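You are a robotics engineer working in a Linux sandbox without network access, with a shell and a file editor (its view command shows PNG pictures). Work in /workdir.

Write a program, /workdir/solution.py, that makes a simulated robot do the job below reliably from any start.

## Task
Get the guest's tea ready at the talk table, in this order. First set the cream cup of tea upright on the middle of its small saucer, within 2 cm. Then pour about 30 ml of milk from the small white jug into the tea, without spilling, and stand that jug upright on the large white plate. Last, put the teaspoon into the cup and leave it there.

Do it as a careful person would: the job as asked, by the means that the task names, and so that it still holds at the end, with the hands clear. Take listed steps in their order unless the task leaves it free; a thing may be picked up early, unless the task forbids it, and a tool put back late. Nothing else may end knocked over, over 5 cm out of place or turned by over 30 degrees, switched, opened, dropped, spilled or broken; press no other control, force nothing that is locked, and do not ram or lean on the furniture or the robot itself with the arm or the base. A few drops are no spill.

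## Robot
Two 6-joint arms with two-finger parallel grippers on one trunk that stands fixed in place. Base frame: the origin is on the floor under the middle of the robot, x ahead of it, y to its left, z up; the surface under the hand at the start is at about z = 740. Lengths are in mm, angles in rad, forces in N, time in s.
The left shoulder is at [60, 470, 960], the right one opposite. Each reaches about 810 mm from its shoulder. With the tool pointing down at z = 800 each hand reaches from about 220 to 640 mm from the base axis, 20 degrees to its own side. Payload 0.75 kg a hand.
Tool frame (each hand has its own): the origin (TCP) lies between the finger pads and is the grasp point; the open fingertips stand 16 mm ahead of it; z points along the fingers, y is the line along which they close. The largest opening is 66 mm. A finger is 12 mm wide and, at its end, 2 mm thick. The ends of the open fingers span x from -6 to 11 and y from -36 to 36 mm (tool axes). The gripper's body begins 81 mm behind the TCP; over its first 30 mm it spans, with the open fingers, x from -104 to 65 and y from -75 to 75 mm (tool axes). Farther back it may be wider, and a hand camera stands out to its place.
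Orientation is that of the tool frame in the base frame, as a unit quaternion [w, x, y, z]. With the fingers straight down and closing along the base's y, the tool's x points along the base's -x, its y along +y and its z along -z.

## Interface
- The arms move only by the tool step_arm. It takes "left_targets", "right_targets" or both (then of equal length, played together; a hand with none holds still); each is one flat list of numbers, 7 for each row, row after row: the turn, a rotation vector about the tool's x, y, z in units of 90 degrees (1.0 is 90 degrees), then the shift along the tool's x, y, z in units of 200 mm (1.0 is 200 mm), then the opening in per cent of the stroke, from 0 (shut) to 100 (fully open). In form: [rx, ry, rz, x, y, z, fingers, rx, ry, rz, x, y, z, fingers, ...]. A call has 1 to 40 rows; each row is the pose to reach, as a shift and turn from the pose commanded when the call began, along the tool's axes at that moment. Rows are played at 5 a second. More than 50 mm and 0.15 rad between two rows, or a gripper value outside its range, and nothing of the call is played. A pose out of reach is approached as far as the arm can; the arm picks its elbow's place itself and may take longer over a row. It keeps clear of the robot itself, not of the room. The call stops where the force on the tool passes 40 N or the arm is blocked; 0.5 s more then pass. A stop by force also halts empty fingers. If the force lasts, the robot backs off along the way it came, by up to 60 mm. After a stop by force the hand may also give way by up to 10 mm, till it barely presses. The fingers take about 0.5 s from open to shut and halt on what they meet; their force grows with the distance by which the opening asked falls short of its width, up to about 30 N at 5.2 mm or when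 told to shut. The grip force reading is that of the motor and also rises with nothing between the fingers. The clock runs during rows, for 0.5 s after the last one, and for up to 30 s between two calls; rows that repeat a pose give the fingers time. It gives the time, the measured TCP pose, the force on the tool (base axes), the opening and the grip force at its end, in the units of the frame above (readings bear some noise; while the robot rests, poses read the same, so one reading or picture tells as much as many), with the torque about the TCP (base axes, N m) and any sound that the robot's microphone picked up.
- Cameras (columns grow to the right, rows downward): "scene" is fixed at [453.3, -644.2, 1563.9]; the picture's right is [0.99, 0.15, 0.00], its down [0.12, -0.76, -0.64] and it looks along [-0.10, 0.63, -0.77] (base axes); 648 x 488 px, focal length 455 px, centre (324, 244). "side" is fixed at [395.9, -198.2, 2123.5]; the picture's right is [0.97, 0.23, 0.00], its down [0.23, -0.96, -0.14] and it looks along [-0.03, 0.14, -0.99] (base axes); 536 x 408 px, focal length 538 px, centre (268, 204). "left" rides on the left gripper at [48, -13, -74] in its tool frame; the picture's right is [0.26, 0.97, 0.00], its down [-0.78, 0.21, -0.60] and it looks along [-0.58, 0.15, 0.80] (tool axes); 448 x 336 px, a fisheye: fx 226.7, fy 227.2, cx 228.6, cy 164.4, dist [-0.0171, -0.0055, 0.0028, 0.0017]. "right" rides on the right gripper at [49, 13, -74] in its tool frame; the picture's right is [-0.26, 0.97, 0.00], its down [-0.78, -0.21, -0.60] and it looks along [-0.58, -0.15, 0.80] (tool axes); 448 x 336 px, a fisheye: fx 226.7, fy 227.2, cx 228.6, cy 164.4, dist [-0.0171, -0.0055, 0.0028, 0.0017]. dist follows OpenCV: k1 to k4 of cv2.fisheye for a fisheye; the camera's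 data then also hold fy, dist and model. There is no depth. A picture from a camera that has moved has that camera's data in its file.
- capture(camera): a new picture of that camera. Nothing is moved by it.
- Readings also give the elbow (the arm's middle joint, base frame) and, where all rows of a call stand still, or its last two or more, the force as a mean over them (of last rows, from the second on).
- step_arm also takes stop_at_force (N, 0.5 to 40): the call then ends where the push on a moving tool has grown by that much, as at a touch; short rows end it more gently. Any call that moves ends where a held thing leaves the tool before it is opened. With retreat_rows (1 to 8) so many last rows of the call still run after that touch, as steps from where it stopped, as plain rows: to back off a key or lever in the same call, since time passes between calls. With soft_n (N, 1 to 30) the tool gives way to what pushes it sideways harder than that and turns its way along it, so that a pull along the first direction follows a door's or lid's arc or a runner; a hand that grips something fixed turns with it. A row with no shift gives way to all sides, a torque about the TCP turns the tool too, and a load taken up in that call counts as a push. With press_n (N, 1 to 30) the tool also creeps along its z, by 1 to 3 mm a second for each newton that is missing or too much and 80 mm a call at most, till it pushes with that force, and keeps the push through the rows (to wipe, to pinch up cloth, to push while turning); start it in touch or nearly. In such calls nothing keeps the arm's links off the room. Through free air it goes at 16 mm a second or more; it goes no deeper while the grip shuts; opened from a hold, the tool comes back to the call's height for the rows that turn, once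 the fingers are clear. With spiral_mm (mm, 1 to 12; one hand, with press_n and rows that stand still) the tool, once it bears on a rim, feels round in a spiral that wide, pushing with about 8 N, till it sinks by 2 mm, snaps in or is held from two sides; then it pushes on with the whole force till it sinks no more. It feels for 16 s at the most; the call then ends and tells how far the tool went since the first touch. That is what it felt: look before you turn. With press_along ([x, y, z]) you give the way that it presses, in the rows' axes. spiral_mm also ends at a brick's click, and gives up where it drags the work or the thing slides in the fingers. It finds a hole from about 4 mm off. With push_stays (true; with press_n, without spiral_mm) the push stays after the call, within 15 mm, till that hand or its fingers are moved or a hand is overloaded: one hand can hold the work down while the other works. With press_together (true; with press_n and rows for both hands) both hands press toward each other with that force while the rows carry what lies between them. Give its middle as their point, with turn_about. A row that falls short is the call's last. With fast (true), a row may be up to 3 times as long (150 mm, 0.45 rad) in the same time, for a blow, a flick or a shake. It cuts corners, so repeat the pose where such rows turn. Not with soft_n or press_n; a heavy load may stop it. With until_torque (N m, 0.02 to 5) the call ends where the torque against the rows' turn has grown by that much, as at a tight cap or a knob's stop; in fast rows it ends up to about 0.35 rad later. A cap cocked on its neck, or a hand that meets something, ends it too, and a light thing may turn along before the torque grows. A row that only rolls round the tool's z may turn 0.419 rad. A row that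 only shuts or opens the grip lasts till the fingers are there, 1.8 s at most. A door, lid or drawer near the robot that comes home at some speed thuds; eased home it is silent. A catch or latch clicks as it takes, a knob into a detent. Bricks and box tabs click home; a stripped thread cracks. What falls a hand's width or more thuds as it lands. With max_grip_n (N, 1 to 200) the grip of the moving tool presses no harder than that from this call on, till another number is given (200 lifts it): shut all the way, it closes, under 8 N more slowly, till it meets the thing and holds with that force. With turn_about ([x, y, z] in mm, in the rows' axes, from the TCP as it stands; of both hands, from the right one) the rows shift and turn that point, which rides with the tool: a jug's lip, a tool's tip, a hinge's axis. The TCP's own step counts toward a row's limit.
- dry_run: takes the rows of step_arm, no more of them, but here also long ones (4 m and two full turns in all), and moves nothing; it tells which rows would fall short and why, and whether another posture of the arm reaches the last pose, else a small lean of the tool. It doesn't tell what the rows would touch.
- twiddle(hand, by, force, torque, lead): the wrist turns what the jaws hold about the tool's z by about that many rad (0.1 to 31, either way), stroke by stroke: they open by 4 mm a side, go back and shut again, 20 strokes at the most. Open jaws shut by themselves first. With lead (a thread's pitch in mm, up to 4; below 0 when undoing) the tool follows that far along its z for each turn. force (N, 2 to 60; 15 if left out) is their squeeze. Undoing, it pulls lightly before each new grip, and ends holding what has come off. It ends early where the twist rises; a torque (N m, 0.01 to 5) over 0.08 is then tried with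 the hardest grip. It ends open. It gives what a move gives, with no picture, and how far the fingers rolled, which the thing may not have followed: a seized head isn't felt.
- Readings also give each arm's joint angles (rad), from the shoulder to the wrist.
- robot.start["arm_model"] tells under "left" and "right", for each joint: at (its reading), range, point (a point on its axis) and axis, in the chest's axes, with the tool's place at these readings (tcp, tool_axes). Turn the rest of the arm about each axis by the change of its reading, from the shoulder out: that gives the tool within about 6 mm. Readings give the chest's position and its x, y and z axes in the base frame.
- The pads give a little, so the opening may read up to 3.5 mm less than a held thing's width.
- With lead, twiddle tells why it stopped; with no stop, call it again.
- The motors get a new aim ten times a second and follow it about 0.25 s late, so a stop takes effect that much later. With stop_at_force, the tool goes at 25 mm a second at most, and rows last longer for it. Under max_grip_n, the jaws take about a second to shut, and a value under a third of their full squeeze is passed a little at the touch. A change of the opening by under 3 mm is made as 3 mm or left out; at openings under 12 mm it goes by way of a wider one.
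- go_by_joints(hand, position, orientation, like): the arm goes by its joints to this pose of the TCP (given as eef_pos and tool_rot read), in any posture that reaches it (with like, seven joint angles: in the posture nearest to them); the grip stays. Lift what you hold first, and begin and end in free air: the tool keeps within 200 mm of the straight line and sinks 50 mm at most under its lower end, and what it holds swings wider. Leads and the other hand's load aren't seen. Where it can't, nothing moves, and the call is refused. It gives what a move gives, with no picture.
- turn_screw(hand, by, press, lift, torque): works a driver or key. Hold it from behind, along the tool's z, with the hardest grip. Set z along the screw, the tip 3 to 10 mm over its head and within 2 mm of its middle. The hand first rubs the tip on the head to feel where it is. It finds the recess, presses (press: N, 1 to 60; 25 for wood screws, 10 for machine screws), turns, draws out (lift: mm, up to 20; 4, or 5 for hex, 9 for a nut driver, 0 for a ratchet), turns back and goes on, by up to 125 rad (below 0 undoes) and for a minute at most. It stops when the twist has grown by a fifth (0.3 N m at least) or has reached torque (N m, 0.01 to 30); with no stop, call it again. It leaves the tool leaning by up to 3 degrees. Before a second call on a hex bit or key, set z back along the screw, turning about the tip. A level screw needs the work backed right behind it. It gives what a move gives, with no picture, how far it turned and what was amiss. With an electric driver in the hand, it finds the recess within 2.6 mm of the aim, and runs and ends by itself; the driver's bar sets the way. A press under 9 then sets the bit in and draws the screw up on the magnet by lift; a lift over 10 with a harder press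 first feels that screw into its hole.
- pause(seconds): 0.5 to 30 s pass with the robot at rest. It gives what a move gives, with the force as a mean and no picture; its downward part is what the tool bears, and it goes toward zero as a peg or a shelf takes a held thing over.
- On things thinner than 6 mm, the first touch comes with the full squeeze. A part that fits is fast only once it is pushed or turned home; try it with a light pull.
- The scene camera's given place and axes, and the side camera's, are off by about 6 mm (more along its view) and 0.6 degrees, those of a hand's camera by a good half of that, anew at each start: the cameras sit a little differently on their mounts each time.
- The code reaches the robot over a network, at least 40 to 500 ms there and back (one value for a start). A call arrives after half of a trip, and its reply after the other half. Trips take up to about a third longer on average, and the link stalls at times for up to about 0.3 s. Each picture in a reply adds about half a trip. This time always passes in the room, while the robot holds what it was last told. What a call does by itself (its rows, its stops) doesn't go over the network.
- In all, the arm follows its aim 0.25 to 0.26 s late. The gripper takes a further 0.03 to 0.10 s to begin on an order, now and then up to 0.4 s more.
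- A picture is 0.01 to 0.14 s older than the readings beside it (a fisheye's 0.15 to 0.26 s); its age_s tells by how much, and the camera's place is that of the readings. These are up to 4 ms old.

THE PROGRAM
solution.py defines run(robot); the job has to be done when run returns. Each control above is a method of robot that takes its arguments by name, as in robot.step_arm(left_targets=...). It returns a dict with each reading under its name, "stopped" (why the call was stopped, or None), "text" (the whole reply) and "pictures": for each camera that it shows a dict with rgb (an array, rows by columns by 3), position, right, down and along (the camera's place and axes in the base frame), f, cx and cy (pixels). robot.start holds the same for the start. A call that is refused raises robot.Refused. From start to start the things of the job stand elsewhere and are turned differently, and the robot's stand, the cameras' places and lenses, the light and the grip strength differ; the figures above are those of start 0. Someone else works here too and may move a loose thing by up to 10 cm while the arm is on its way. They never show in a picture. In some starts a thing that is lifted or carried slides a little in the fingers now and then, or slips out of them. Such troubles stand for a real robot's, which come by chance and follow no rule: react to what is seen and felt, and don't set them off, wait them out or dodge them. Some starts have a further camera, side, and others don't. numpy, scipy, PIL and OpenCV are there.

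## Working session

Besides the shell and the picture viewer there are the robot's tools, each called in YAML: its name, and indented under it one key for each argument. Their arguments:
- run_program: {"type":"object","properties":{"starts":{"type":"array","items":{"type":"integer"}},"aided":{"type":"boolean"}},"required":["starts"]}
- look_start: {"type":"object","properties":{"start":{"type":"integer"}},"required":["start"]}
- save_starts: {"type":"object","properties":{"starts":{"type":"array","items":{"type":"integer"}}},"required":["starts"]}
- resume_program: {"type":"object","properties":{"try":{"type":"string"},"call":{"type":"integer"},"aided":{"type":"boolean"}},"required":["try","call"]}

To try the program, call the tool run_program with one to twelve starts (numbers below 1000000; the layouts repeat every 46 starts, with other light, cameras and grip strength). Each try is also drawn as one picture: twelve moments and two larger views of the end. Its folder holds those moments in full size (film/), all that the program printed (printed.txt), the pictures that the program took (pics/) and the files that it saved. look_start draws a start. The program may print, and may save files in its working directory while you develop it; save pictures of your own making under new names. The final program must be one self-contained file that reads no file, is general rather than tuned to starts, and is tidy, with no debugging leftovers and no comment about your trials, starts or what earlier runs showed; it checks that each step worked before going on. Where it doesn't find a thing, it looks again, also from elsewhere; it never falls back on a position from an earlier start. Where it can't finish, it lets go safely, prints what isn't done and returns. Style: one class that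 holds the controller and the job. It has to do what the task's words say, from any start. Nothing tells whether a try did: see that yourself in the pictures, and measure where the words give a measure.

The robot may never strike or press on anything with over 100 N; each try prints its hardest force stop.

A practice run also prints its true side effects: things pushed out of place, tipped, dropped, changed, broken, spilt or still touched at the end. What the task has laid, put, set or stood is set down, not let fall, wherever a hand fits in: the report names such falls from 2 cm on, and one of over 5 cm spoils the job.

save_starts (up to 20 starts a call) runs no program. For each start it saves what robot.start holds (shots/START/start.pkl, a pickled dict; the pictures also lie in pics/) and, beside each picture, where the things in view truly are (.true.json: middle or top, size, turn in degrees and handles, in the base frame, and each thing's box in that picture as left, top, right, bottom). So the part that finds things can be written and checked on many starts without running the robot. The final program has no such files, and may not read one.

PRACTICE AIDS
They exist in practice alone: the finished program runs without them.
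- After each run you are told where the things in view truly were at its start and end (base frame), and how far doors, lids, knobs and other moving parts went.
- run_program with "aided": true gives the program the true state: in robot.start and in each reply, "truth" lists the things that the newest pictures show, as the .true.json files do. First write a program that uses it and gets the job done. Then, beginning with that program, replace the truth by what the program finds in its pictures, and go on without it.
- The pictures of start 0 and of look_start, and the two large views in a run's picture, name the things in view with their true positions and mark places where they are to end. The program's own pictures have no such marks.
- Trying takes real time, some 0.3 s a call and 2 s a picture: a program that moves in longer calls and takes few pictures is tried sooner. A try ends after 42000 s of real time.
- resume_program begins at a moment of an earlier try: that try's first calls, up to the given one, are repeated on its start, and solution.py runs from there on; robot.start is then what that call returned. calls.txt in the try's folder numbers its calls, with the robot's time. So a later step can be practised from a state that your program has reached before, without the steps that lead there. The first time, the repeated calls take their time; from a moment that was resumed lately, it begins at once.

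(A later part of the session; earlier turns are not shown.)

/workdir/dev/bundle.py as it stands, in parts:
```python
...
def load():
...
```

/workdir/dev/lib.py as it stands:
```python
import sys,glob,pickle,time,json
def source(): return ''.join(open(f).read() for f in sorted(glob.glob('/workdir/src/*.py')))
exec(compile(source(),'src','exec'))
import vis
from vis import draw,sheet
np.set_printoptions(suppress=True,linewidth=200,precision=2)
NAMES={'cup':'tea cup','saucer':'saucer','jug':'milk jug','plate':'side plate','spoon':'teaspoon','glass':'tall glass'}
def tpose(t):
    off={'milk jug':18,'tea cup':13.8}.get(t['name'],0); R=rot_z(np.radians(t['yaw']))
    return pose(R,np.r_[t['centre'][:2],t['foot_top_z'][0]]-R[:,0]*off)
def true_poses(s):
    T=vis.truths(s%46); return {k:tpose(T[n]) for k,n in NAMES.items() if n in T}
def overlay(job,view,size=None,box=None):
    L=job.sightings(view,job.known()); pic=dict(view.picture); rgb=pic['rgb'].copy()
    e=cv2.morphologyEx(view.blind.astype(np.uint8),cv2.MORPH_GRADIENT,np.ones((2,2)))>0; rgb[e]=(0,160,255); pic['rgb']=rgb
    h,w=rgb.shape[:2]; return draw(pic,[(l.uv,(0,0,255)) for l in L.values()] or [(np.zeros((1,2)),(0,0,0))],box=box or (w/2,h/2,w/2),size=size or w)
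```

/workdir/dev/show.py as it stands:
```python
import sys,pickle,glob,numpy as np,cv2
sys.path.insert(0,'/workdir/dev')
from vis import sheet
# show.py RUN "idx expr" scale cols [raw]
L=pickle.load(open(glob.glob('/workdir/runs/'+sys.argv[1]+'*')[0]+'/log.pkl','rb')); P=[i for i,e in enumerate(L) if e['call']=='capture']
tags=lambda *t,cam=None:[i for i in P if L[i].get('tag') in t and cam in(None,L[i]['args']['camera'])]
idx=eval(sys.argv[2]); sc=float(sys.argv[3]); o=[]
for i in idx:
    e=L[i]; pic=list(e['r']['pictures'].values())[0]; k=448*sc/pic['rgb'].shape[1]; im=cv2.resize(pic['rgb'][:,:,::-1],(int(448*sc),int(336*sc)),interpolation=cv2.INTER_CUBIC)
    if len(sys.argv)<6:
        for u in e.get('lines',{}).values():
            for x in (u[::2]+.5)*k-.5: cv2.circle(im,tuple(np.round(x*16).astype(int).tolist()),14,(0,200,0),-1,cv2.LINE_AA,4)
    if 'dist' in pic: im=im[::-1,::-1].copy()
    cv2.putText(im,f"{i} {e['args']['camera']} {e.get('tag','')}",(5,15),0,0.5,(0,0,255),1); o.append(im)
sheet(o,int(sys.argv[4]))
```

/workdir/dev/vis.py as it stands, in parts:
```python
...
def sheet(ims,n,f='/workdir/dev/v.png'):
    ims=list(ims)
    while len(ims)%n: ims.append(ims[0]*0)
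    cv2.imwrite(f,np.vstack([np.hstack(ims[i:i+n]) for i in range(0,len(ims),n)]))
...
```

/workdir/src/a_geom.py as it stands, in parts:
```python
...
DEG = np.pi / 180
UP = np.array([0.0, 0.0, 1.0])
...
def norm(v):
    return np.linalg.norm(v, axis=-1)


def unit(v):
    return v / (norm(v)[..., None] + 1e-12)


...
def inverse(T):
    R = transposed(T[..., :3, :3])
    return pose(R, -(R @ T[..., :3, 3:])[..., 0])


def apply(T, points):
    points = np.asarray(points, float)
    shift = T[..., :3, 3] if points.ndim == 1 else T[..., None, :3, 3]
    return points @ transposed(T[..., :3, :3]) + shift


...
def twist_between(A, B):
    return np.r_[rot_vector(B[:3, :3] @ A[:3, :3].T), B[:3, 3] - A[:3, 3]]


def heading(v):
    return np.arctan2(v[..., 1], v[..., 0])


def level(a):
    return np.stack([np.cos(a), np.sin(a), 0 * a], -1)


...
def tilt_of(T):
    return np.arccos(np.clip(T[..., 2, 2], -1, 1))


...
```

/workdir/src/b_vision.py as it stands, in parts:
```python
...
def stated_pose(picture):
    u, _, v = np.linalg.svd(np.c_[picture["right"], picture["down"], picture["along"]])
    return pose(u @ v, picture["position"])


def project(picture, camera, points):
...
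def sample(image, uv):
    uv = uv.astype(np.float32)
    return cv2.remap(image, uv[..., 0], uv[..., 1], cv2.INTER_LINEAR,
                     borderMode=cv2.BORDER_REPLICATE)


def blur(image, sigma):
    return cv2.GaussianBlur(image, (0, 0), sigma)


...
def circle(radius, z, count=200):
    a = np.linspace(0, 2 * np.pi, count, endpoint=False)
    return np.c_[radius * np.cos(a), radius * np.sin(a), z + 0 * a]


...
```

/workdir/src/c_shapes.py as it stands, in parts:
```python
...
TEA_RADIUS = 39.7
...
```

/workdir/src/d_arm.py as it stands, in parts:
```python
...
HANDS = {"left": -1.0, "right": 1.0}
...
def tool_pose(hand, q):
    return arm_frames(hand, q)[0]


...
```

View /workdir/dev/v.png

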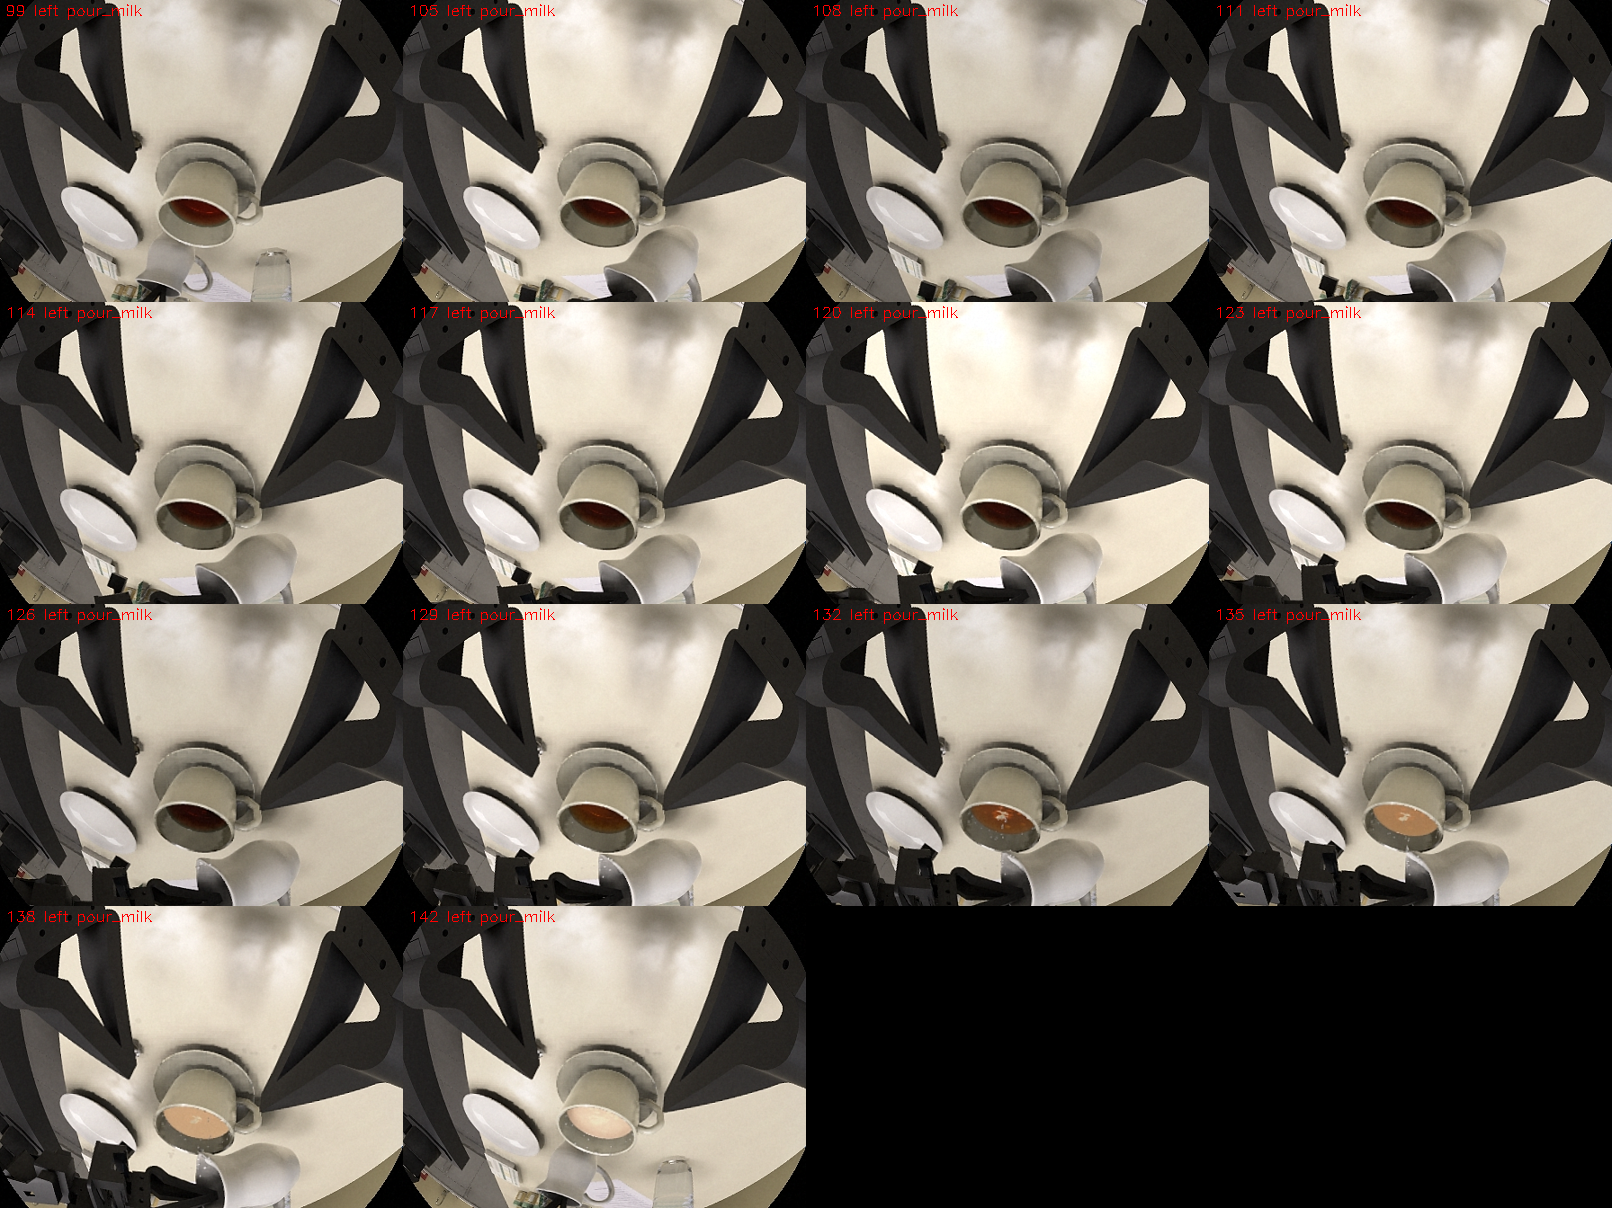

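```bash
cd /workdir/dev && export OMP_NUM_THREADS=1 && cat > w1.py <<'E'
from lib import *
run=sys.argv[1]; cam=sys.argv[2]
L=pickle.load(open(glob.glob('/workdir/runs/'+run+'*')[0]+'/log.pkl','rb'))
P=[i for i,e in enumerate(L) if e['call']=='capture' and e['args']['camera']==cam and (e.get('tag')=='pour_milk' or len(sys.argv)>3 and i in eval(sys.argv[3]))]
e0=L[P[0]]; eye=e0['eye']; cup=e0['poses']['cup']; p0=e0['r']['pictures'][cam]
print('dist',norm(eye[:3,3]-cup[:3,3]-50*UP),'elev',np.arcsin(unit(eye[:3,3]-cup[:3,3]-50*UP)[2])/DEG)
g0=p0['rgb'].astype(np.float32).mean(2); c=project(p0,eye,cup[:3,3]+20*UP).astype(int)
rows=[]
for i in P:
    pic=L[i]['r']['pictures'][cam]; rgb=pic['rgb'].astype(np.float32); g=rgb.mean(2)
    m=np.zeros(g.shape,np.uint8); cv2.circle(m,tuple(c.tolist()),70,1,-1)
    cv2.fillConvexPoly(m,cv2.convexHull(project(p0,eye,apply(cup,circle(46,72))).astype(np.int32)),0)
    hp=lambda x:x-blur(x,3)
    try: W=cv2.findTransformECC(hp(g0),hp(g),np.eye(2,3,dtype=np.float32),cv2.MOTION_TRANSLATION,(3,50,1e-5),m,1)[1][:,2]
    except Exception: W=np.zeros(2)
    d=twist_between(stated_pose(p0),stated_pose(pic)); e=stated_pose(pic)@inverse(stated_pose(p0))@eye
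    towards=apply(inverse(cup),e[:3,3]); z=np.arange(36,66,0.1); around=heading(-towards)+np.linspace(-45,45,46)*DEG
    wall=apply(cup,TEA_RADIUS*level(around)+z[:,None,None]*UP); out=[]
    for gam in (1,2.2):
        col=sample(blur((rgb/255)**gam*255,0.5),project(pic,e,wall))
        ch=norm(np.median(col[16:]-col[:-16],1)); pk=ch.argmax(); w=np.maximum(ch-0.6*ch[pk],0)*(np.abs(z[8:-8]-z[8+pk])<2.5); out+=[w@z[8:-8]/w.sum(),ch[pk]]
    col=sample(rgb,project(pic,e,wall)); rows.append(cv2.resize(col[::-1,:,::-1].astype(np.uint8),(120,300)))
    print(i,'t',L[i-1]['r']['time_s'],'tilt %.1f'%(tilt_of(L[i]['poses']['jug'])/DEG),'shift',W,'read',d[:3]/DEG,d[3:],'level',np.array(out),'tea',np.median(col[20:50],(0,1)).round(),'wall',np.median(col[200:250],(0,1)).round())
cv2.imwrite('v.png',np.hstack(rows))
E
python3 w1.py 013_start3 left
```

```text
dist 234.68012498315574 elev 39.657936856596805
99 t 212.1 tilt 1.2 shift [0. 0.] read [0. 0. 0.] [0. 0. 0.] level [44.43 50.51 44.69 33.6 ] tea [78. 52. 32.] wall [136. 130. 110.]
105 t 226.1 tilt 35.4 shift [ 1.19 -0.08] read [-0.02  0.02  0.13] [ 1.1  0.2 -0.6] level [44.54 42.82 44.83 24.84] tea [67. 44. 27.] wall [119. 111.  92.]
108 t 230.8 tilt 38.2 shift [ 1.38 -0.23] read [-0.01  0.05  0.16] [ 1.2  0.2 -0.9] level [44.55 37.72 44.86 17.04] tea [56. 36. 21.] wall [101.  94.  77.]
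111 t 235.5 tilt 40.9 shift [ 1.42 -0.62] read [0.04 0.07 0.08] [ 1.2  0.2 -1.2] level [44.69 40.16 44.93 21.22] tea [62. 41. 24.] wall [105.  98.  81.]
114 t 240.5 tilt 43.5 shift [ 1.7  -0.57] read [0.04 0.05 0.09] [ 1.5  0.3 -1.2] level [44.6  37.24 44.86 18.54] tea [59. 38. 23.] wall [99. 93. 77.]
117 t 245.4 tilt 46.1 shift [ 1.86 -0.66] read [0.04 0.05 0.09] [ 1.7  0.3 -1.3] level [44.67 39.66 44.88 19.73] tea [61. 40. 24.] wall [105.  99.  82.]
120 t 250.3 tilt 48.1 shift [ 2.15 -0.81] read [0.07 0.07 0.1 ] [ 1.8  0.4 -1.5] level [44.51 43.57 44.7  24.26] tea [63. 43. 26.] wall [111. 104.  87.]
123 t 255.1 tilt 51.0 shift [ 2.17 -1.06] read [0.08 0.09 0.1 ] [ 1.8  0.4 -1.7] level [44.42 41.09 44.65 20.94] tea [58. 38. 23.] wall [104.  97.  82.]
126 t 260.0 tilt 53.2 shift [ 2.27 -1.14] read [0.09 0.11 0.1 ] [ 1.9  0.5 -1.9] level [44.42 35.93 44.63 15.02] tea [50. 33. 19.] wall [89. 84. 69.]
129 t 264.7 tilt 55.6 shift [ 2.24 -1.33] read [0.1  0.12 0.1 ] [ 1.9  0.5 -2. ] level [46.14 32.61 46.28 16.25] tea [75. 50. 20.] wall [100.  94.  79.]
132 t 269.2 tilt 58.1 shift [ 2.27 -1.41] read [0.1  0.14 0.11] [ 1.7  0.5 -2.1] level [46.89 15.38 46.94  6.22] tea [103.  63.  30.] wall [89. 84. 71.]
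135 t 273.7 tilt 61.1 shift [ 2.25 -1.53] read [0.11 0.16 0.11] [ 1.7  0.5 -2.2] level [49.7  47.18 49.57 41.52] tea [169. 125.  84.] wall [91. 86. 73.]
138 t 277.4 tilt 61.7 shift [ 2.23 -1.62] read [0.11 0.17 0.11] [ 1.7  0.5 -2.3] level [50.92 72.46 50.73 74.81] tea [203. 163. 124.] wall [96. 90. 76.]
142 t 294.8 tilt 0.5 shift [ 1.88 -2.18] read [0.14 0.2  0.09] [ 2.   0.6 -2.9] level [49.87 76.01 49.77 94.75] tea [228. 199. 171.] wall [134. 127. 108.]
```

View /workdir/dev/v.png

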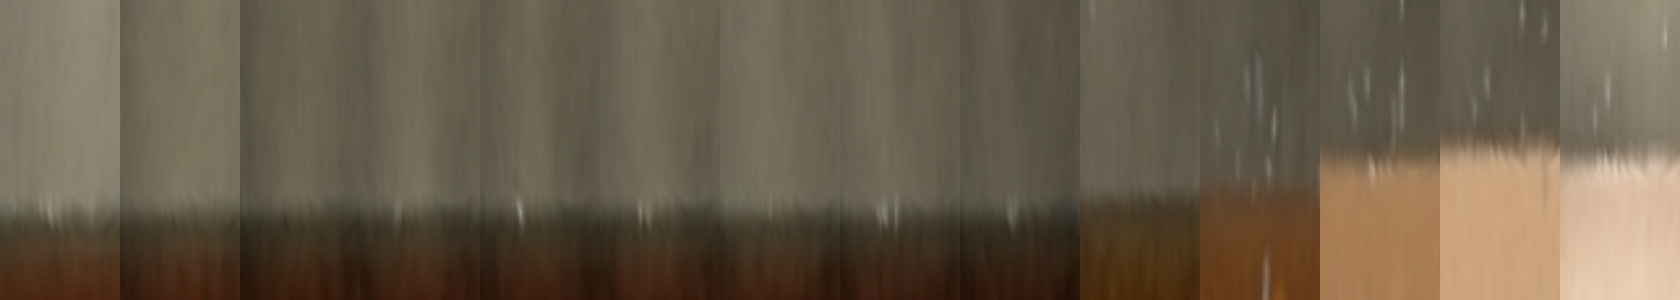

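```bash
cd /workdir/dev && export OMP_NUM_THREADS=1 && python3 - <<'E'
from lib import *
L=pickle.load(open('/workdir/runs/011_start0/log.pkl','rb'))
print([(i,e['args']['camera'],e.get('tag'),round(tilt_of(e['poses']['jug'])/DEG) if 'poses' in e else '') for i,e in enumerate(L) if e['call']=='capture'][12:])
E
cat x4.py | cut -c1-220; cat ../runs/013_start0/trace.txt | cut -c1-150 | tail -32
```

```text
[(38, 'right', 'hover', 0), (41, 'right', 'near', 0), (47, 'right', 'at', 0), (51, 'right', 'up', 1), (56, 'left', 'pour', 19), (58, 'left', 'pour', 30), (59, 'right', 'pour', 30), (61, 'left', 'pour', 44), (63, 'left', 'pour', 40), (65, 'left', 'pour', 42), (67, 'left', 'pour', 44), (68, 'right', 'pour', 44), (70, 'left', 'pour', 46), (72, 'left', 'pour', 47), (74, 'left', 'pour', 50), (75, 'right', 'pour', 50), (76, 'scene', 'pour', 50), (78, 'left', 'pour', 52), (80, 'left', 'pour', 54), (82, 'left', 'pour', 56), (83, 'right', 'pour', 56), (85, 'left', 'pour', 58), (89, 'left', 'after', 2), (90, 'right', 'after', 5), (94, 'right', 'over', 1), (96, 'right', 'down', 0), (98, 'right', 'open', 0), (101, 'right', 'off', 0)]
def err(j,h,G): return twist_between(G,j.where(h))*([1/DEG]*3+[1]*3)
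def take(j,k,p):
    h,g=p.hand,p.grasp; A=lambda b:j.approach(g,j.where(k),b)
    print(k,'travel',j.travel(h,A(65))); j.look(h,'hover',1); j.set_grip(h,g.opening)
    j.straight(h,A(30),pace=10,within=1.2); j.look(h,'near',1); G=A(0); j.straight(h,G,pace=6,within=1.2); j.look(h,'at',1); print('err',err(j,h,A(0)))
    j.set_grip(h,0); print('w',j.width(h),j.reading[h+'_finger_force'],j.tr(k)); j.attach(k,h); j.arms[h].load=g.mass
    j.straight(h,shifted(G,LIFT*UP),pace=5); j.look(h,'up'); print(j.tr(k),'est tilt',tilt_of(j.where(k))/DEG)
def put(j,k,h,g,onto,hover):
    seat=lambda:j.where(onto)[:3,3]+SEATS[k][1]*UP
    w=j.way_to(h,k,j.value[k],j.where(k),standing(seat(),hover),[onto]); print('carry',j.follow(h,w.path,pace=14)); j.doubt(k,spread(2,1.5)); j.look(h,'over'); print(j.tr(k))
    goal=pose(w.steps[-1][:3,:3],seat()-1*UP); j.straight(h,goal@inverse(j.value[k]),pace=4,within=None); j.doubt(k,spread(2,1.5)); j.look(h,'down',1); print(j.tr(k),j.where(k)[:3,3])
    j.set_grip(h,g.opening); j.arms[h].load=0; j.detach(k,seat()[2]); j.look(h,'open',1); print(j.tr(k),j.where(k)[:3,3])
    j.straight(h,shifted(j.where(h),55*(j.where(k)[:3,:3]@g.way_out)),pace=8); j.look(h,'off',1); print(j.tr(k),j.where(k)[:3,3]); j.set_grip(h,66)
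def experiment(j):
    j.begin()
    p=j.plan('cup',j.where('cup'),GRASPS['cup'],[(standing(j.where('saucer')[:3,3]+5*UP,26),['saucer'])]); take(j,'cup',p); put(j,'cup',p.hand,p.grasp,'saucer',26); j.park(p.hand)
    seat=j.where('cup')[:3,3]; goal=all_round(seat,pouring(POUR_TILTS))
    p=j.plan('jug',j.where('jug'),GRASPS['jug'],[(goal,()),(standing(j.where('plate')[:3,3]+6*UP,28),['plate'])]); h=p.hand; o=other_than(h)
    print('vantage',j.vantage(o,seat+55*UP,190,42*DEG,j.cloud(h,p.ways[0].postures,('jug',inverse(p.grasp.pose))))); j.look(o,'tea')
    take(j,'jug',p); j.shapes['cup']=cup_shape()
    w=j.way_to(h,'jug',j.value['jug'],j.where('jug'),all_round(j.where('cup')[:3,3],pouring(POUR_TILTS))); j.follow(h,w.path,pace=14); F=w.steps[0]@inverse(pouring(0.))
    def go(a,b,pace): return j.follow(h,solve_arm(h,F@pouring(np.linspace(a,b,12)*DEG)@inverse(j.value['jug'])),pace=pace,within=9)
    a=0
    for b in(20,30,36,40,42,44,46,48,50,52,54,56,58):
        go(a,b,14 if b<35 else 6); a=b; j.doubt('jug',spread(1.5,1)); j.look(o,'pour',1); t=j.robot.truth['milk jug']; print(b,t['tilt'],round(tilt_of(j.where('jug'))/DEG,1),end='; ')
        if b in(30,44,50,56): j.look(h,'pour',1)
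        if b in(50,): j.look('scene','pour',1)
    print(j.robot.truth['milk jug'],j.robot.truth['tea cup'])
    go(a,0,16); j.look(o,'after',1); j.doubt('jug',spread(2,1.5)); j.look(h,'after'); put(j,'jug',h,p.grasp,'plate',28); j.park(h)
60 right confirm cup69 sau65 jug46 gla25 | jug [ 550.5 -185.9  789.8] y91 t0.0 | d[ 0.5  0.1 -0.2] y90 t0 w22.3
63 right pick cup75 sau78 jug40 gla29 | jug [ 550.5 -185.8  789.8] y91 t0.0 | d[ 0.5  0.2 -0.2] y90 t0 w22.3
67 right check_hold cup69 sau62 jug46 gla25 | jug [ 545.7 -188.5  812.3] y77 t3.9 | d[ 1.7 -0.5 -1.7] y77 t4 w3.8
72 right check_hold cup63 sau2 jug44 gla40 | jug [352.9  -0.6 816.3] y89 t1.0 | d[-0.1 -0.6 -0.7] y90 t1 w3.9
74 left pour_milk spo59 | jug [353.2  -0.2 816.4] y89 t0.9 | d[ 0.2 -0.2 -0.6] y90 t1 w65.9
74 TEA [58.57, 2.11] 154.3
78 right check_hold cup45 sau5 jug42 | jug [478.6  75.6 854.2] y90 t35.5 | d[ 0.6 -0.4 -0.8] y90 t35 w3.8
80 left pour_milk spo60 | jug [478.9  75.7 854.7] y90 t35.5 | d[ 0.9 -0.3 -0.3] y90 t35 w65.9
80 TEA [43.89, 0.75] 167.8
83 left pour_milk spo59 | jug [476.9  75.4 855.1] y89 t38.5 | d[ 0.9  0.4 -0.9] y90 t38 w65.9
83 TEA [44.99, 1.31] 172.3
86 left pour_milk spo62 | jug [477.5  73.9 858.6] y90 t40.8 | d[ 1.5 -0.1  0.6] y90 t40 w65.9
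86 TEA [61.23, 1.15] 177.1
89 left pour_milk spo60 | jug [477.1  73.1 861.5] y90 t43.6 | d[1.1 1.1 1.5] y90 t43 w65.9
89 TEA [63.5, 1.16] 182.1
92 left pour_milk spo56 | jug [477.6  72.3 860.2] y90 t44.3 | d[0.6 1.3 1.2] y90 t43 w65.9
92 TEA [51.63, 1.3] 186.1
95 left pour_milk spo57 | jug [478.5  71.1 862.6] y90 t47.2 | d[0.5 1.1 0.6] y90 t46 w65.9
95 TEA [56.29, 1.23] 191.1
98 left pour_milk spo58 | jug [478.   69.4 862.8] y90 t49.3 | d[1.  0.4 0.8] y90 t48 w65.9
98 TEA [64.46, 1.21] 196.2
102 left pour_milk jug12 spo59 | jug [352.2   3.7 818.7] y90 t0.9 | d[0.2 0.7 0.7] y90 t1 w65.9
102 TEA [62.11, 1.5] 211.1
104 right check_hold cup63 sau5 jug47 gla40 | jug [352.4   2.1 818. ] y90 t1.0 | d[ 0.4 -0.9 -1. ] y90 t0 w3.8
106 scene confirm cup68 sau49 jug63 pla77 spo58 gla70 | jug [352.    2.9 818.4] y90 t1.0 | d[-0.  -0.1 -0.6] y90 t0 
110 right check_hold jug49 pla63 spo16 gla42 | jug [ 314.3 -301.3  818.1] y62 t2.6 | d[ 2.3 -1.3  0.1] y62 t1 w3.9
112 right confirm jug49 pla64 spo14 gla45 | jug [ 313.6 -301.3  817.8] y62 t2.6 | d[ 1.6 -1.3 -0.2] y62 t1 w3.9
116 right check_hold jug47 pla72 spo16 gla52 | jug [ 311.1 -299.5  802.3] y60 t1.3 | d[ 1.1 -1.5 -0.7] y60 t2 w3.8
119 right check_hold jug45 pla72 spo15 gla54 | jug [ 313.5 -297.7  795.6] y60 t0.9 | d[ 1.5 -1.7 -1.4] y60 t1 w3.6
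124 right confirm cup55 sau29 jug54 pla38 spo49 gla28 | jug [ 313.2 -296.6  796.3] y60 t0.5 | d[ 1.2 -0.6  0.3] y60 t0 w65.8
127 scene confirm cup68 sau48 jug69 pla76 gla70 | jug [ 313.3 -296.7  796.2] y60 t0.4 | d[ 1.3 -0.7  0.2] y60 t0 
127 FOUND spoon [200.8 100.5 747. ] y-85 t0.0 | d[-53.2 126.5   0. ] y145 t0
```

```bash
cd /workdir/dev && export OMP_NUM_THREADS=1 && sed -i "s/'t',L\[i-1\]\['r'\]\['time_s'\]/'t',L[i-1]['r'].get('time_s')/" w1.py && python3 w1.py 011_start0 left "[56,58,61,63,65,67,70,72,74,78,80,82,85,89]" | cut -c1-200; cp v.png v1.png; python3 show.py 013_start0 "[127,106,74,78]" 1.6 2
```

```text
dist 240.99616481951048 elev 24.546800478099822
56 t 121.5 tilt 19.5 shift [-0. -0.] read [0. 0. 0.] [0. 0. 0.] level [ 39.07  99.58  38.91 114.34] tea [165. 156. 138.] wall [145. 142. 125.]
58 t 125.9 tilt 29.6 shift [-0.01  0.22] read [0.01 0.02 0.  ] [ 0.   0.1 -0.3] level [ 39.21  90.87  39.01 106.24] tea [162. 154. 136.] wall [131. 129. 115.]
61 t 131.5 tilt 44.5 shift [0.14 0.49] read [ 0.03  0.07 -0.02] [ 0.1  0.  -0.7] level [39.25 76.98 39.04 81.36] tea [153. 146. 131.] wall [114. 113. 100.]
63 t 136.2 tilt 40.4 shift [0.13 0.65] read [ 0.04  0.09 -0.02] [ 0.1  0.  -0.9] level [39.28 83.01 39.15 83.07] tea [160. 153. 135.] wall [128. 126. 112.]
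65 t 139.3 tilt 41.5 shift [0.15 0.75] read [ 0.04  0.1  -0.02] [ 0.1  0.  -1.1] level [39.39 76.55 39.21 64.13] tea [141. 135. 119.] wall [108. 106.  95.]
67 t 142.4 tilt 43.7 shift [0.16 0.85] read [ 0.05  0.12 -0.02] [ 0.   0.  -1.2] level [39.49 77.14 39.32 79.36] tea [165. 157. 139.] wall [129. 127. 112.]
70 t 146.2 tilt 46.4 shift [0.19 1.02] read [ 0.04  0.13 -0.02] [ 0.   0.  -1.3] level [39.76 72.99 39.57 73.44] tea [159. 153. 136.] wall [118. 117. 103.]
72 t 149.2 tilt 47.4 shift [0.27 1.17] read [ 0.04  0.14 -0.02] [ 0.   0.  -1.4] level [39.83 73.52 39.63 75.92] tea [155. 150. 135.] wall [117. 116. 103.]
74 t 152.1 tilt 49.9 shift [0.24 1.24] read [ 0.04  0.15 -0.02] [ 0.   0.  -1.5] level [39.87 68.71 39.66 75.8 ] tea [161. 157. 141.] wall [124. 122. 109.]
78 t 156.0 tilt 51.7 shift [0.27 1.35] read [ 0.05  0.16 -0.02] [ 0.   0.  -1.6] level [40.07 63.77 39.9  69.04] tea [172. 166. 145.] wall [120. 117. 104.]
80 t 158.7 tilt 54.1 shift [0.32 1.45] read [ 0.05  0.17 -0.02] [ 0.   0.  -1.7] level [40.55 35.63 40.4  37.75] tea [181. 172. 151.] wall [123. 121. 107.]
82 t 161.4 tilt 55.8 shift [0.32 1.5 ] read [ 0.05  0.17 -0.02] [ 0.   0.  -1.8] level [49.06 39.38 48.89 44.44] tea [194. 174. 152.] wall [119. 118. 104.]
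85 t 164.7 tilt 57.9 shift [0.4  1.61] read [ 0.06  0.18 -0.01] [ 0.   0.  -1.9] level [51.03 62.82 50.85 74.19] tea [196. 179. 150.] wall [111. 109.  97.]
89 t 183.9 tilt 1.8 shift [0.34 1.91] read [ 0.07  0.22 -0.02] [-0.1  0.  -2.3] level [ 50.55  87.52  50.36 129.87] tea [244. 233. 218.] wall [139. 136. 119.]
```

View /workdir/dev/v.png

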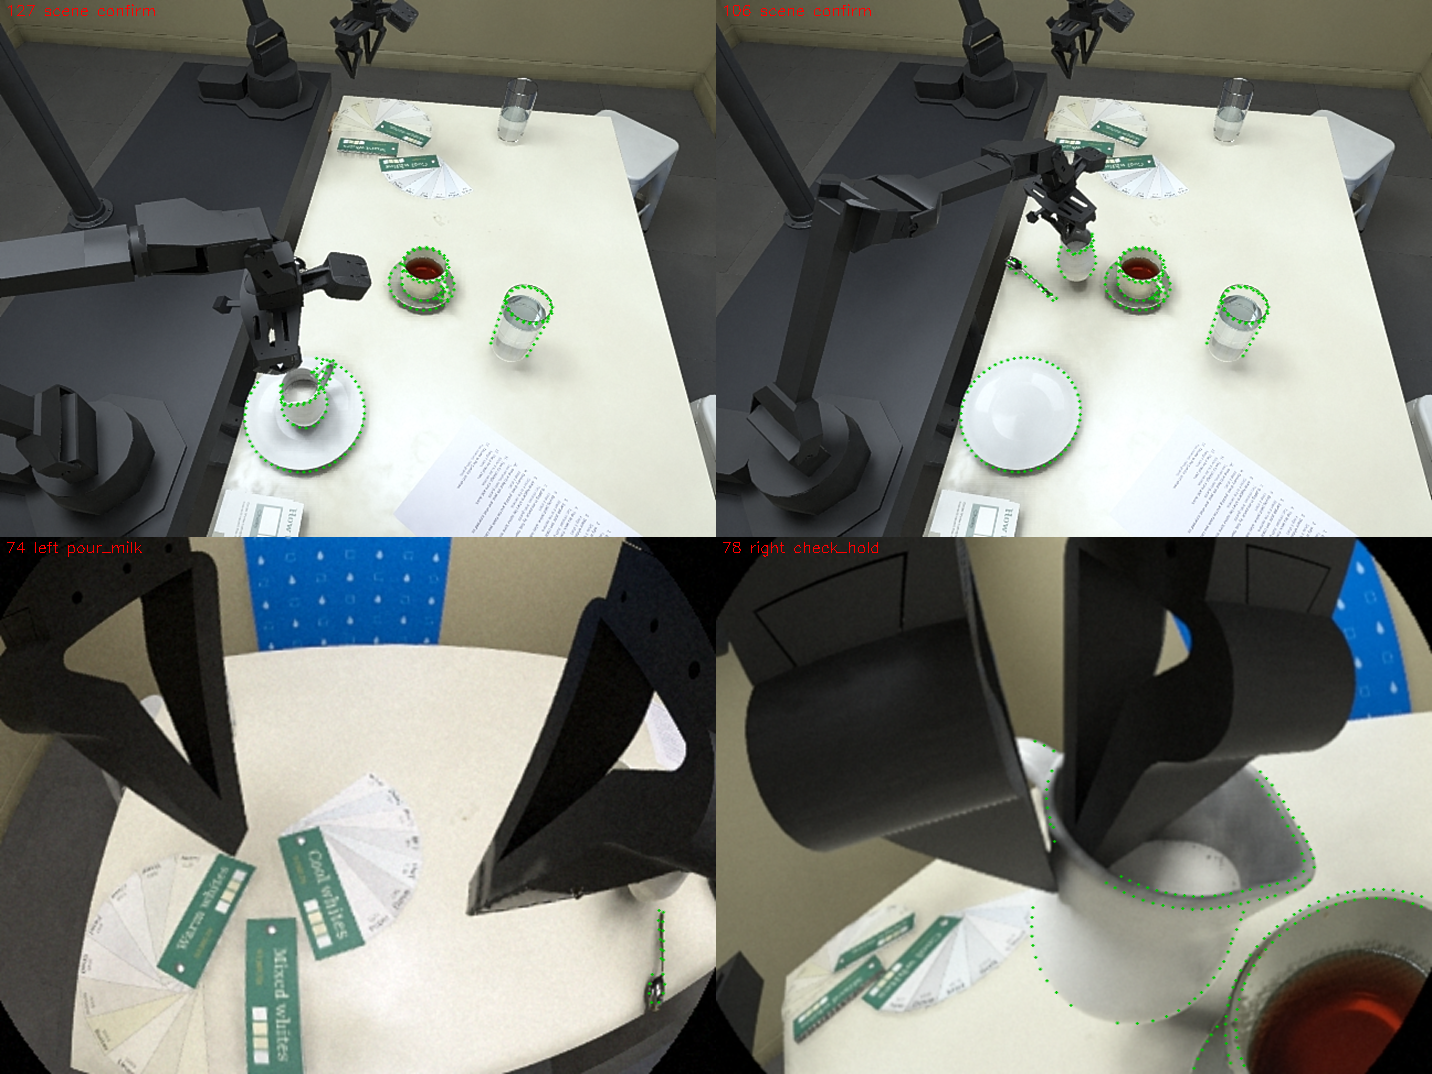

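```bash
cd /workdir/dev && export OMP_NUM_THREADS=1 && cat > w2.py <<'E'
from lib import *
run=sys.argv[1]; cam=sys.argv[2]
L=pickle.load(open(glob.glob('/workdir/runs/'+run+'*')[0]+'/log.pkl','rb'))
P=[i for i,e in enumerate(L) if e['call']=='capture' and e['args']['camera']==cam and (e.get('tag')=='pour_milk' or len(sys.argv)>3 and i in eval(sys.argv[3]))]
e0=L[P[0]]; eye=e0['eye']; cup=e0['poses']['cup']; p0=e0['r']['pictures'][cam]
g0=p0['rgb'].astype(np.float32).mean(2); X=cup[:3,3]+40*UP; c=project(p0,eye,X).astype(int)
def rd(i):
    while cam+'_joint angles' not in L[i]['r']: i-=1
    return np.array(L[i]['r'][cam+'_joint angles'])
for i in P:
    pic=L[i]['r']['pictures'][cam]; g=pic['rgb'].astype(np.float32).mean(2)
    m=np.zeros(g.shape,np.uint8); cv2.circle(m,tuple(c.tolist()),70,1,-1)
    cv2.fillConvexPoly(m,cv2.convexHull(project(p0,eye,apply(cup,circle(46,72))).astype(np.int32)),0)
    hp=lambda x:x-blur(x,3)
    W=cv2.findTransformECC(hp(g0),hp(g),np.eye(2,3,dtype=np.float32),cv2.MOTION_TRANSLATION,(3,50,1e-5),m,1)[1][:,2]
    e=stated_pose(pic)@inverse(stated_pose(p0))@eye
    print(i,'ecc',W,'read',project(pic,e,X)-project(p0,eye,X),'ekf',project(pic,L[i]['eye'],L[i]['poses']['cup'][:3,3]+40*UP)-project(p0,eye,X),(rd(i)-rd(P[0]))/DEG)
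E
python3 w2.py 013_start3 left;python3 w2.py 011_start0 left "[56,58,61,63,65,67,70,72,74,78,80,82,85,89]"
```

```text
99 ecc [-0.  0.] read [-0. -0.] ekf [0. 0.] [0. 0. 0. 0. 0. 0. 0.]
105 ecc [ 1.33 -0.03] read [ 1.46 -0.  ] ekf [ 0.71 -0.36] [ 0.    0.17  0.   -0.11  0.    0.    0.  ]
108 ecc [ 1.49 -0.19] read [ 1.64 -0.21] ekf [ 1.09 -0.04] [ 0.    0.17  0.   -0.11  0.11  0.    0.  ]
111 ecc [ 1.53 -0.59] read [ 1.48 -0.69] ekf [ 1.39 -0.91] [-0.06  0.29  0.   -0.23 -0.11  0.    0.11]
114 ecc [ 1.79 -0.49] read [ 1.83 -0.6 ] ekf [ 1.43 -0.88] [-0.06  0.29  0.   -0.23 -0.11  0.    0.11]
117 ecc [ 2.04 -0.63] read [ 2.05 -0.61] ekf [1.82 0.02] [-0.06  0.29  0.   -0.34 -0.11  0.    0.11]
120 ecc [ 2.32 -0.79] read [ 2.23 -0.9 ] ekf [ 1.85 -0.99] [-0.06  0.4   0.   -0.34 -0.11  0.    0.11]
123 ecc [ 2.33 -1.02] read [ 2.23 -1.09] ekf [ 1.6  -1.37] [-0.06  0.4   0.   -0.34 -0.23  0.    0.11]
126 ecc [ 2.39 -1.14] read [ 2.38 -1.31] ekf [ 1.64 -1.36] [-0.06  0.4   0.   -0.34 -0.23  0.    0.11]
129 ecc [ 2.37 -1.29] read [ 2.37 -1.43] ekf [ 1.67 -1.37] [-0.06  0.4   0.   -0.34 -0.23  0.    0.11]
56 ecc [ 0. -0.] read [-0.  0.] ekf [0. 0.] [0. 0. 0. 0. 0. 0. 0.]
58 ecc [0.04 0.23] read [0.01 0.29] ekf [-0.1   0.04] [0. 0. 0. 0. 0. 0. 0.]
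61 ecc [0.12 0.44] read [0.   0.66] ekf [0.   1.01] [0.   0.11 0.   0.   0.   0.   0.  ]
63 ecc [0.17 0.62] read [0.02 0.83] ekf [-0.62  0.91] [ 0.    0.11  0.    0.    0.   -0.11  0.  ]
65 ecc [0.21 0.74] read [0.02 1.  ] ekf [-0.59  0.9 ] [ 0.    0.11  0.    0.    0.   -0.11  0.  ]
67 ecc [0.22 0.87] read [0.11 1.1 ] ekf [-0.58  0.91] [ 0.    0.11  0.    0.    0.   -0.11  0.  ]
70 ecc [0.29 1.01] read [0.12 1.13] ekf [-0.45  1.9 ] [ 0.    0.23  0.    0.    0.   -0.11  0.  ]
72 ecc [0.32 1.14] read [0.13 1.23] ekf [-0.45  1.87] [ 0.    0.23  0.    0.    0.   -0.11  0.  ]
74 ecc [0.31 1.23] read [0.14 1.32] ekf [-0.46  1.84] [ 0.    0.23  0.    0.    0.   -0.11  0.  ]
78 ecc [0.33 1.35] read [0.14 1.41] ekf [-0.46  1.81] [ 0.    0.23  0.    0.    0.   -0.11  0.  ]
80 ecc [0.42 1.46] read [0.15 1.49] ekf [-0.46  1.79] [ 0.    0.23  0.    0.    0.   -0.11  0.  ]
82 ecc [0.4  1.49] read [0.15 1.58] ekf [-0.46  1.79] [ 0.    0.23  0.    0.    0.   -0.11  0.  ]
85 ecc [0.48 1.6 ] read [0.11 1.67] ekf [-0.45  1.79] [ 0.    0.23  0.    0.    0.   -0.11  0.  ]
89 ecc [0.5  1.82] read [0.23 2.02] ekf [-0.24  2.23] [ 0.    0.34  0.    0.    0.11 -0.11 -0.06]Traceback (most recent call last):
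  File "/workdir/dev/w2.py", line 15, in <module>
    W=cv2.findTransformECC(hp(g0),hp(g),np.eye(2,3,dtype=np.float32),cv2.MOTION_TRANSLATION,(3,50,1e-5),m,1)[1][:,2]
      ~~~~~~~~~~~~~~~~~~~~^^^^^^^^^^^^^^^^^^^^^^^^^^^^^^^^^^^^^^^^^^^^^^^^^^^^^^^^^^^^^^^^^^^^^^^^^^^^^^^^^^
cv2.error: OpenCV(4.12.0) /io/opencv/modules/video/src/ecc.cpp:589: error: (-7:Iterations do not converge) The algorithm stopped before its convergence. The correlation is going to be minimized. Images may be uncorrelated or non-overlapped in function 'findTransformECC'
```

```bash
cd /workdir/dev && export OMP_NUM_THREADS=1 && python3 - <<'E'
from lib import *
L=pickle.load(open('/workdir/runs/013_start3/log.pkl','rb')); o=[]
print(L[99]['r']['pictures']['left']['right'],L[99]['r']['pictures']['left']['position'],L[98]['r']['left_tool_rot'])
for i in(123,126,129,132,135,138,142):
    im=L[i]['r']['pictures']['left']['rgb'][:,:,::-1]; o.append(cv2.resize(im[10:150,140:280].copy(),(420,420),interpolation=cv2.INTER_CUBIC))
sheet(o,4)
R=[]
for run in('013_start3','013_start0','012_start14'):
  for e in pickle.load(open(f'/workdir/runs/{run}/log.pkl','rb')):
    r=e['r']
    for h in HANDS:
        if h+'_joint angles' in r and e['call']=='pause': R.append(tool_pose(h,np.delete(r[h+'_joint angles'],2))[:3,3]-r[h+'_eef_pos'])
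R=np.array(R); print(R.mean(0),R.std(0),np.abs(R).max(0))
E
```

```text
[-0.92 -0.33  0.22] [469.1 170.3 942.1] [0.342, 0.647, -0.509, 0.453]
[ 0.22 -0.03 -0.21] [0.25 0.33 0.38] [0.97 1.05 1.3 ]
```

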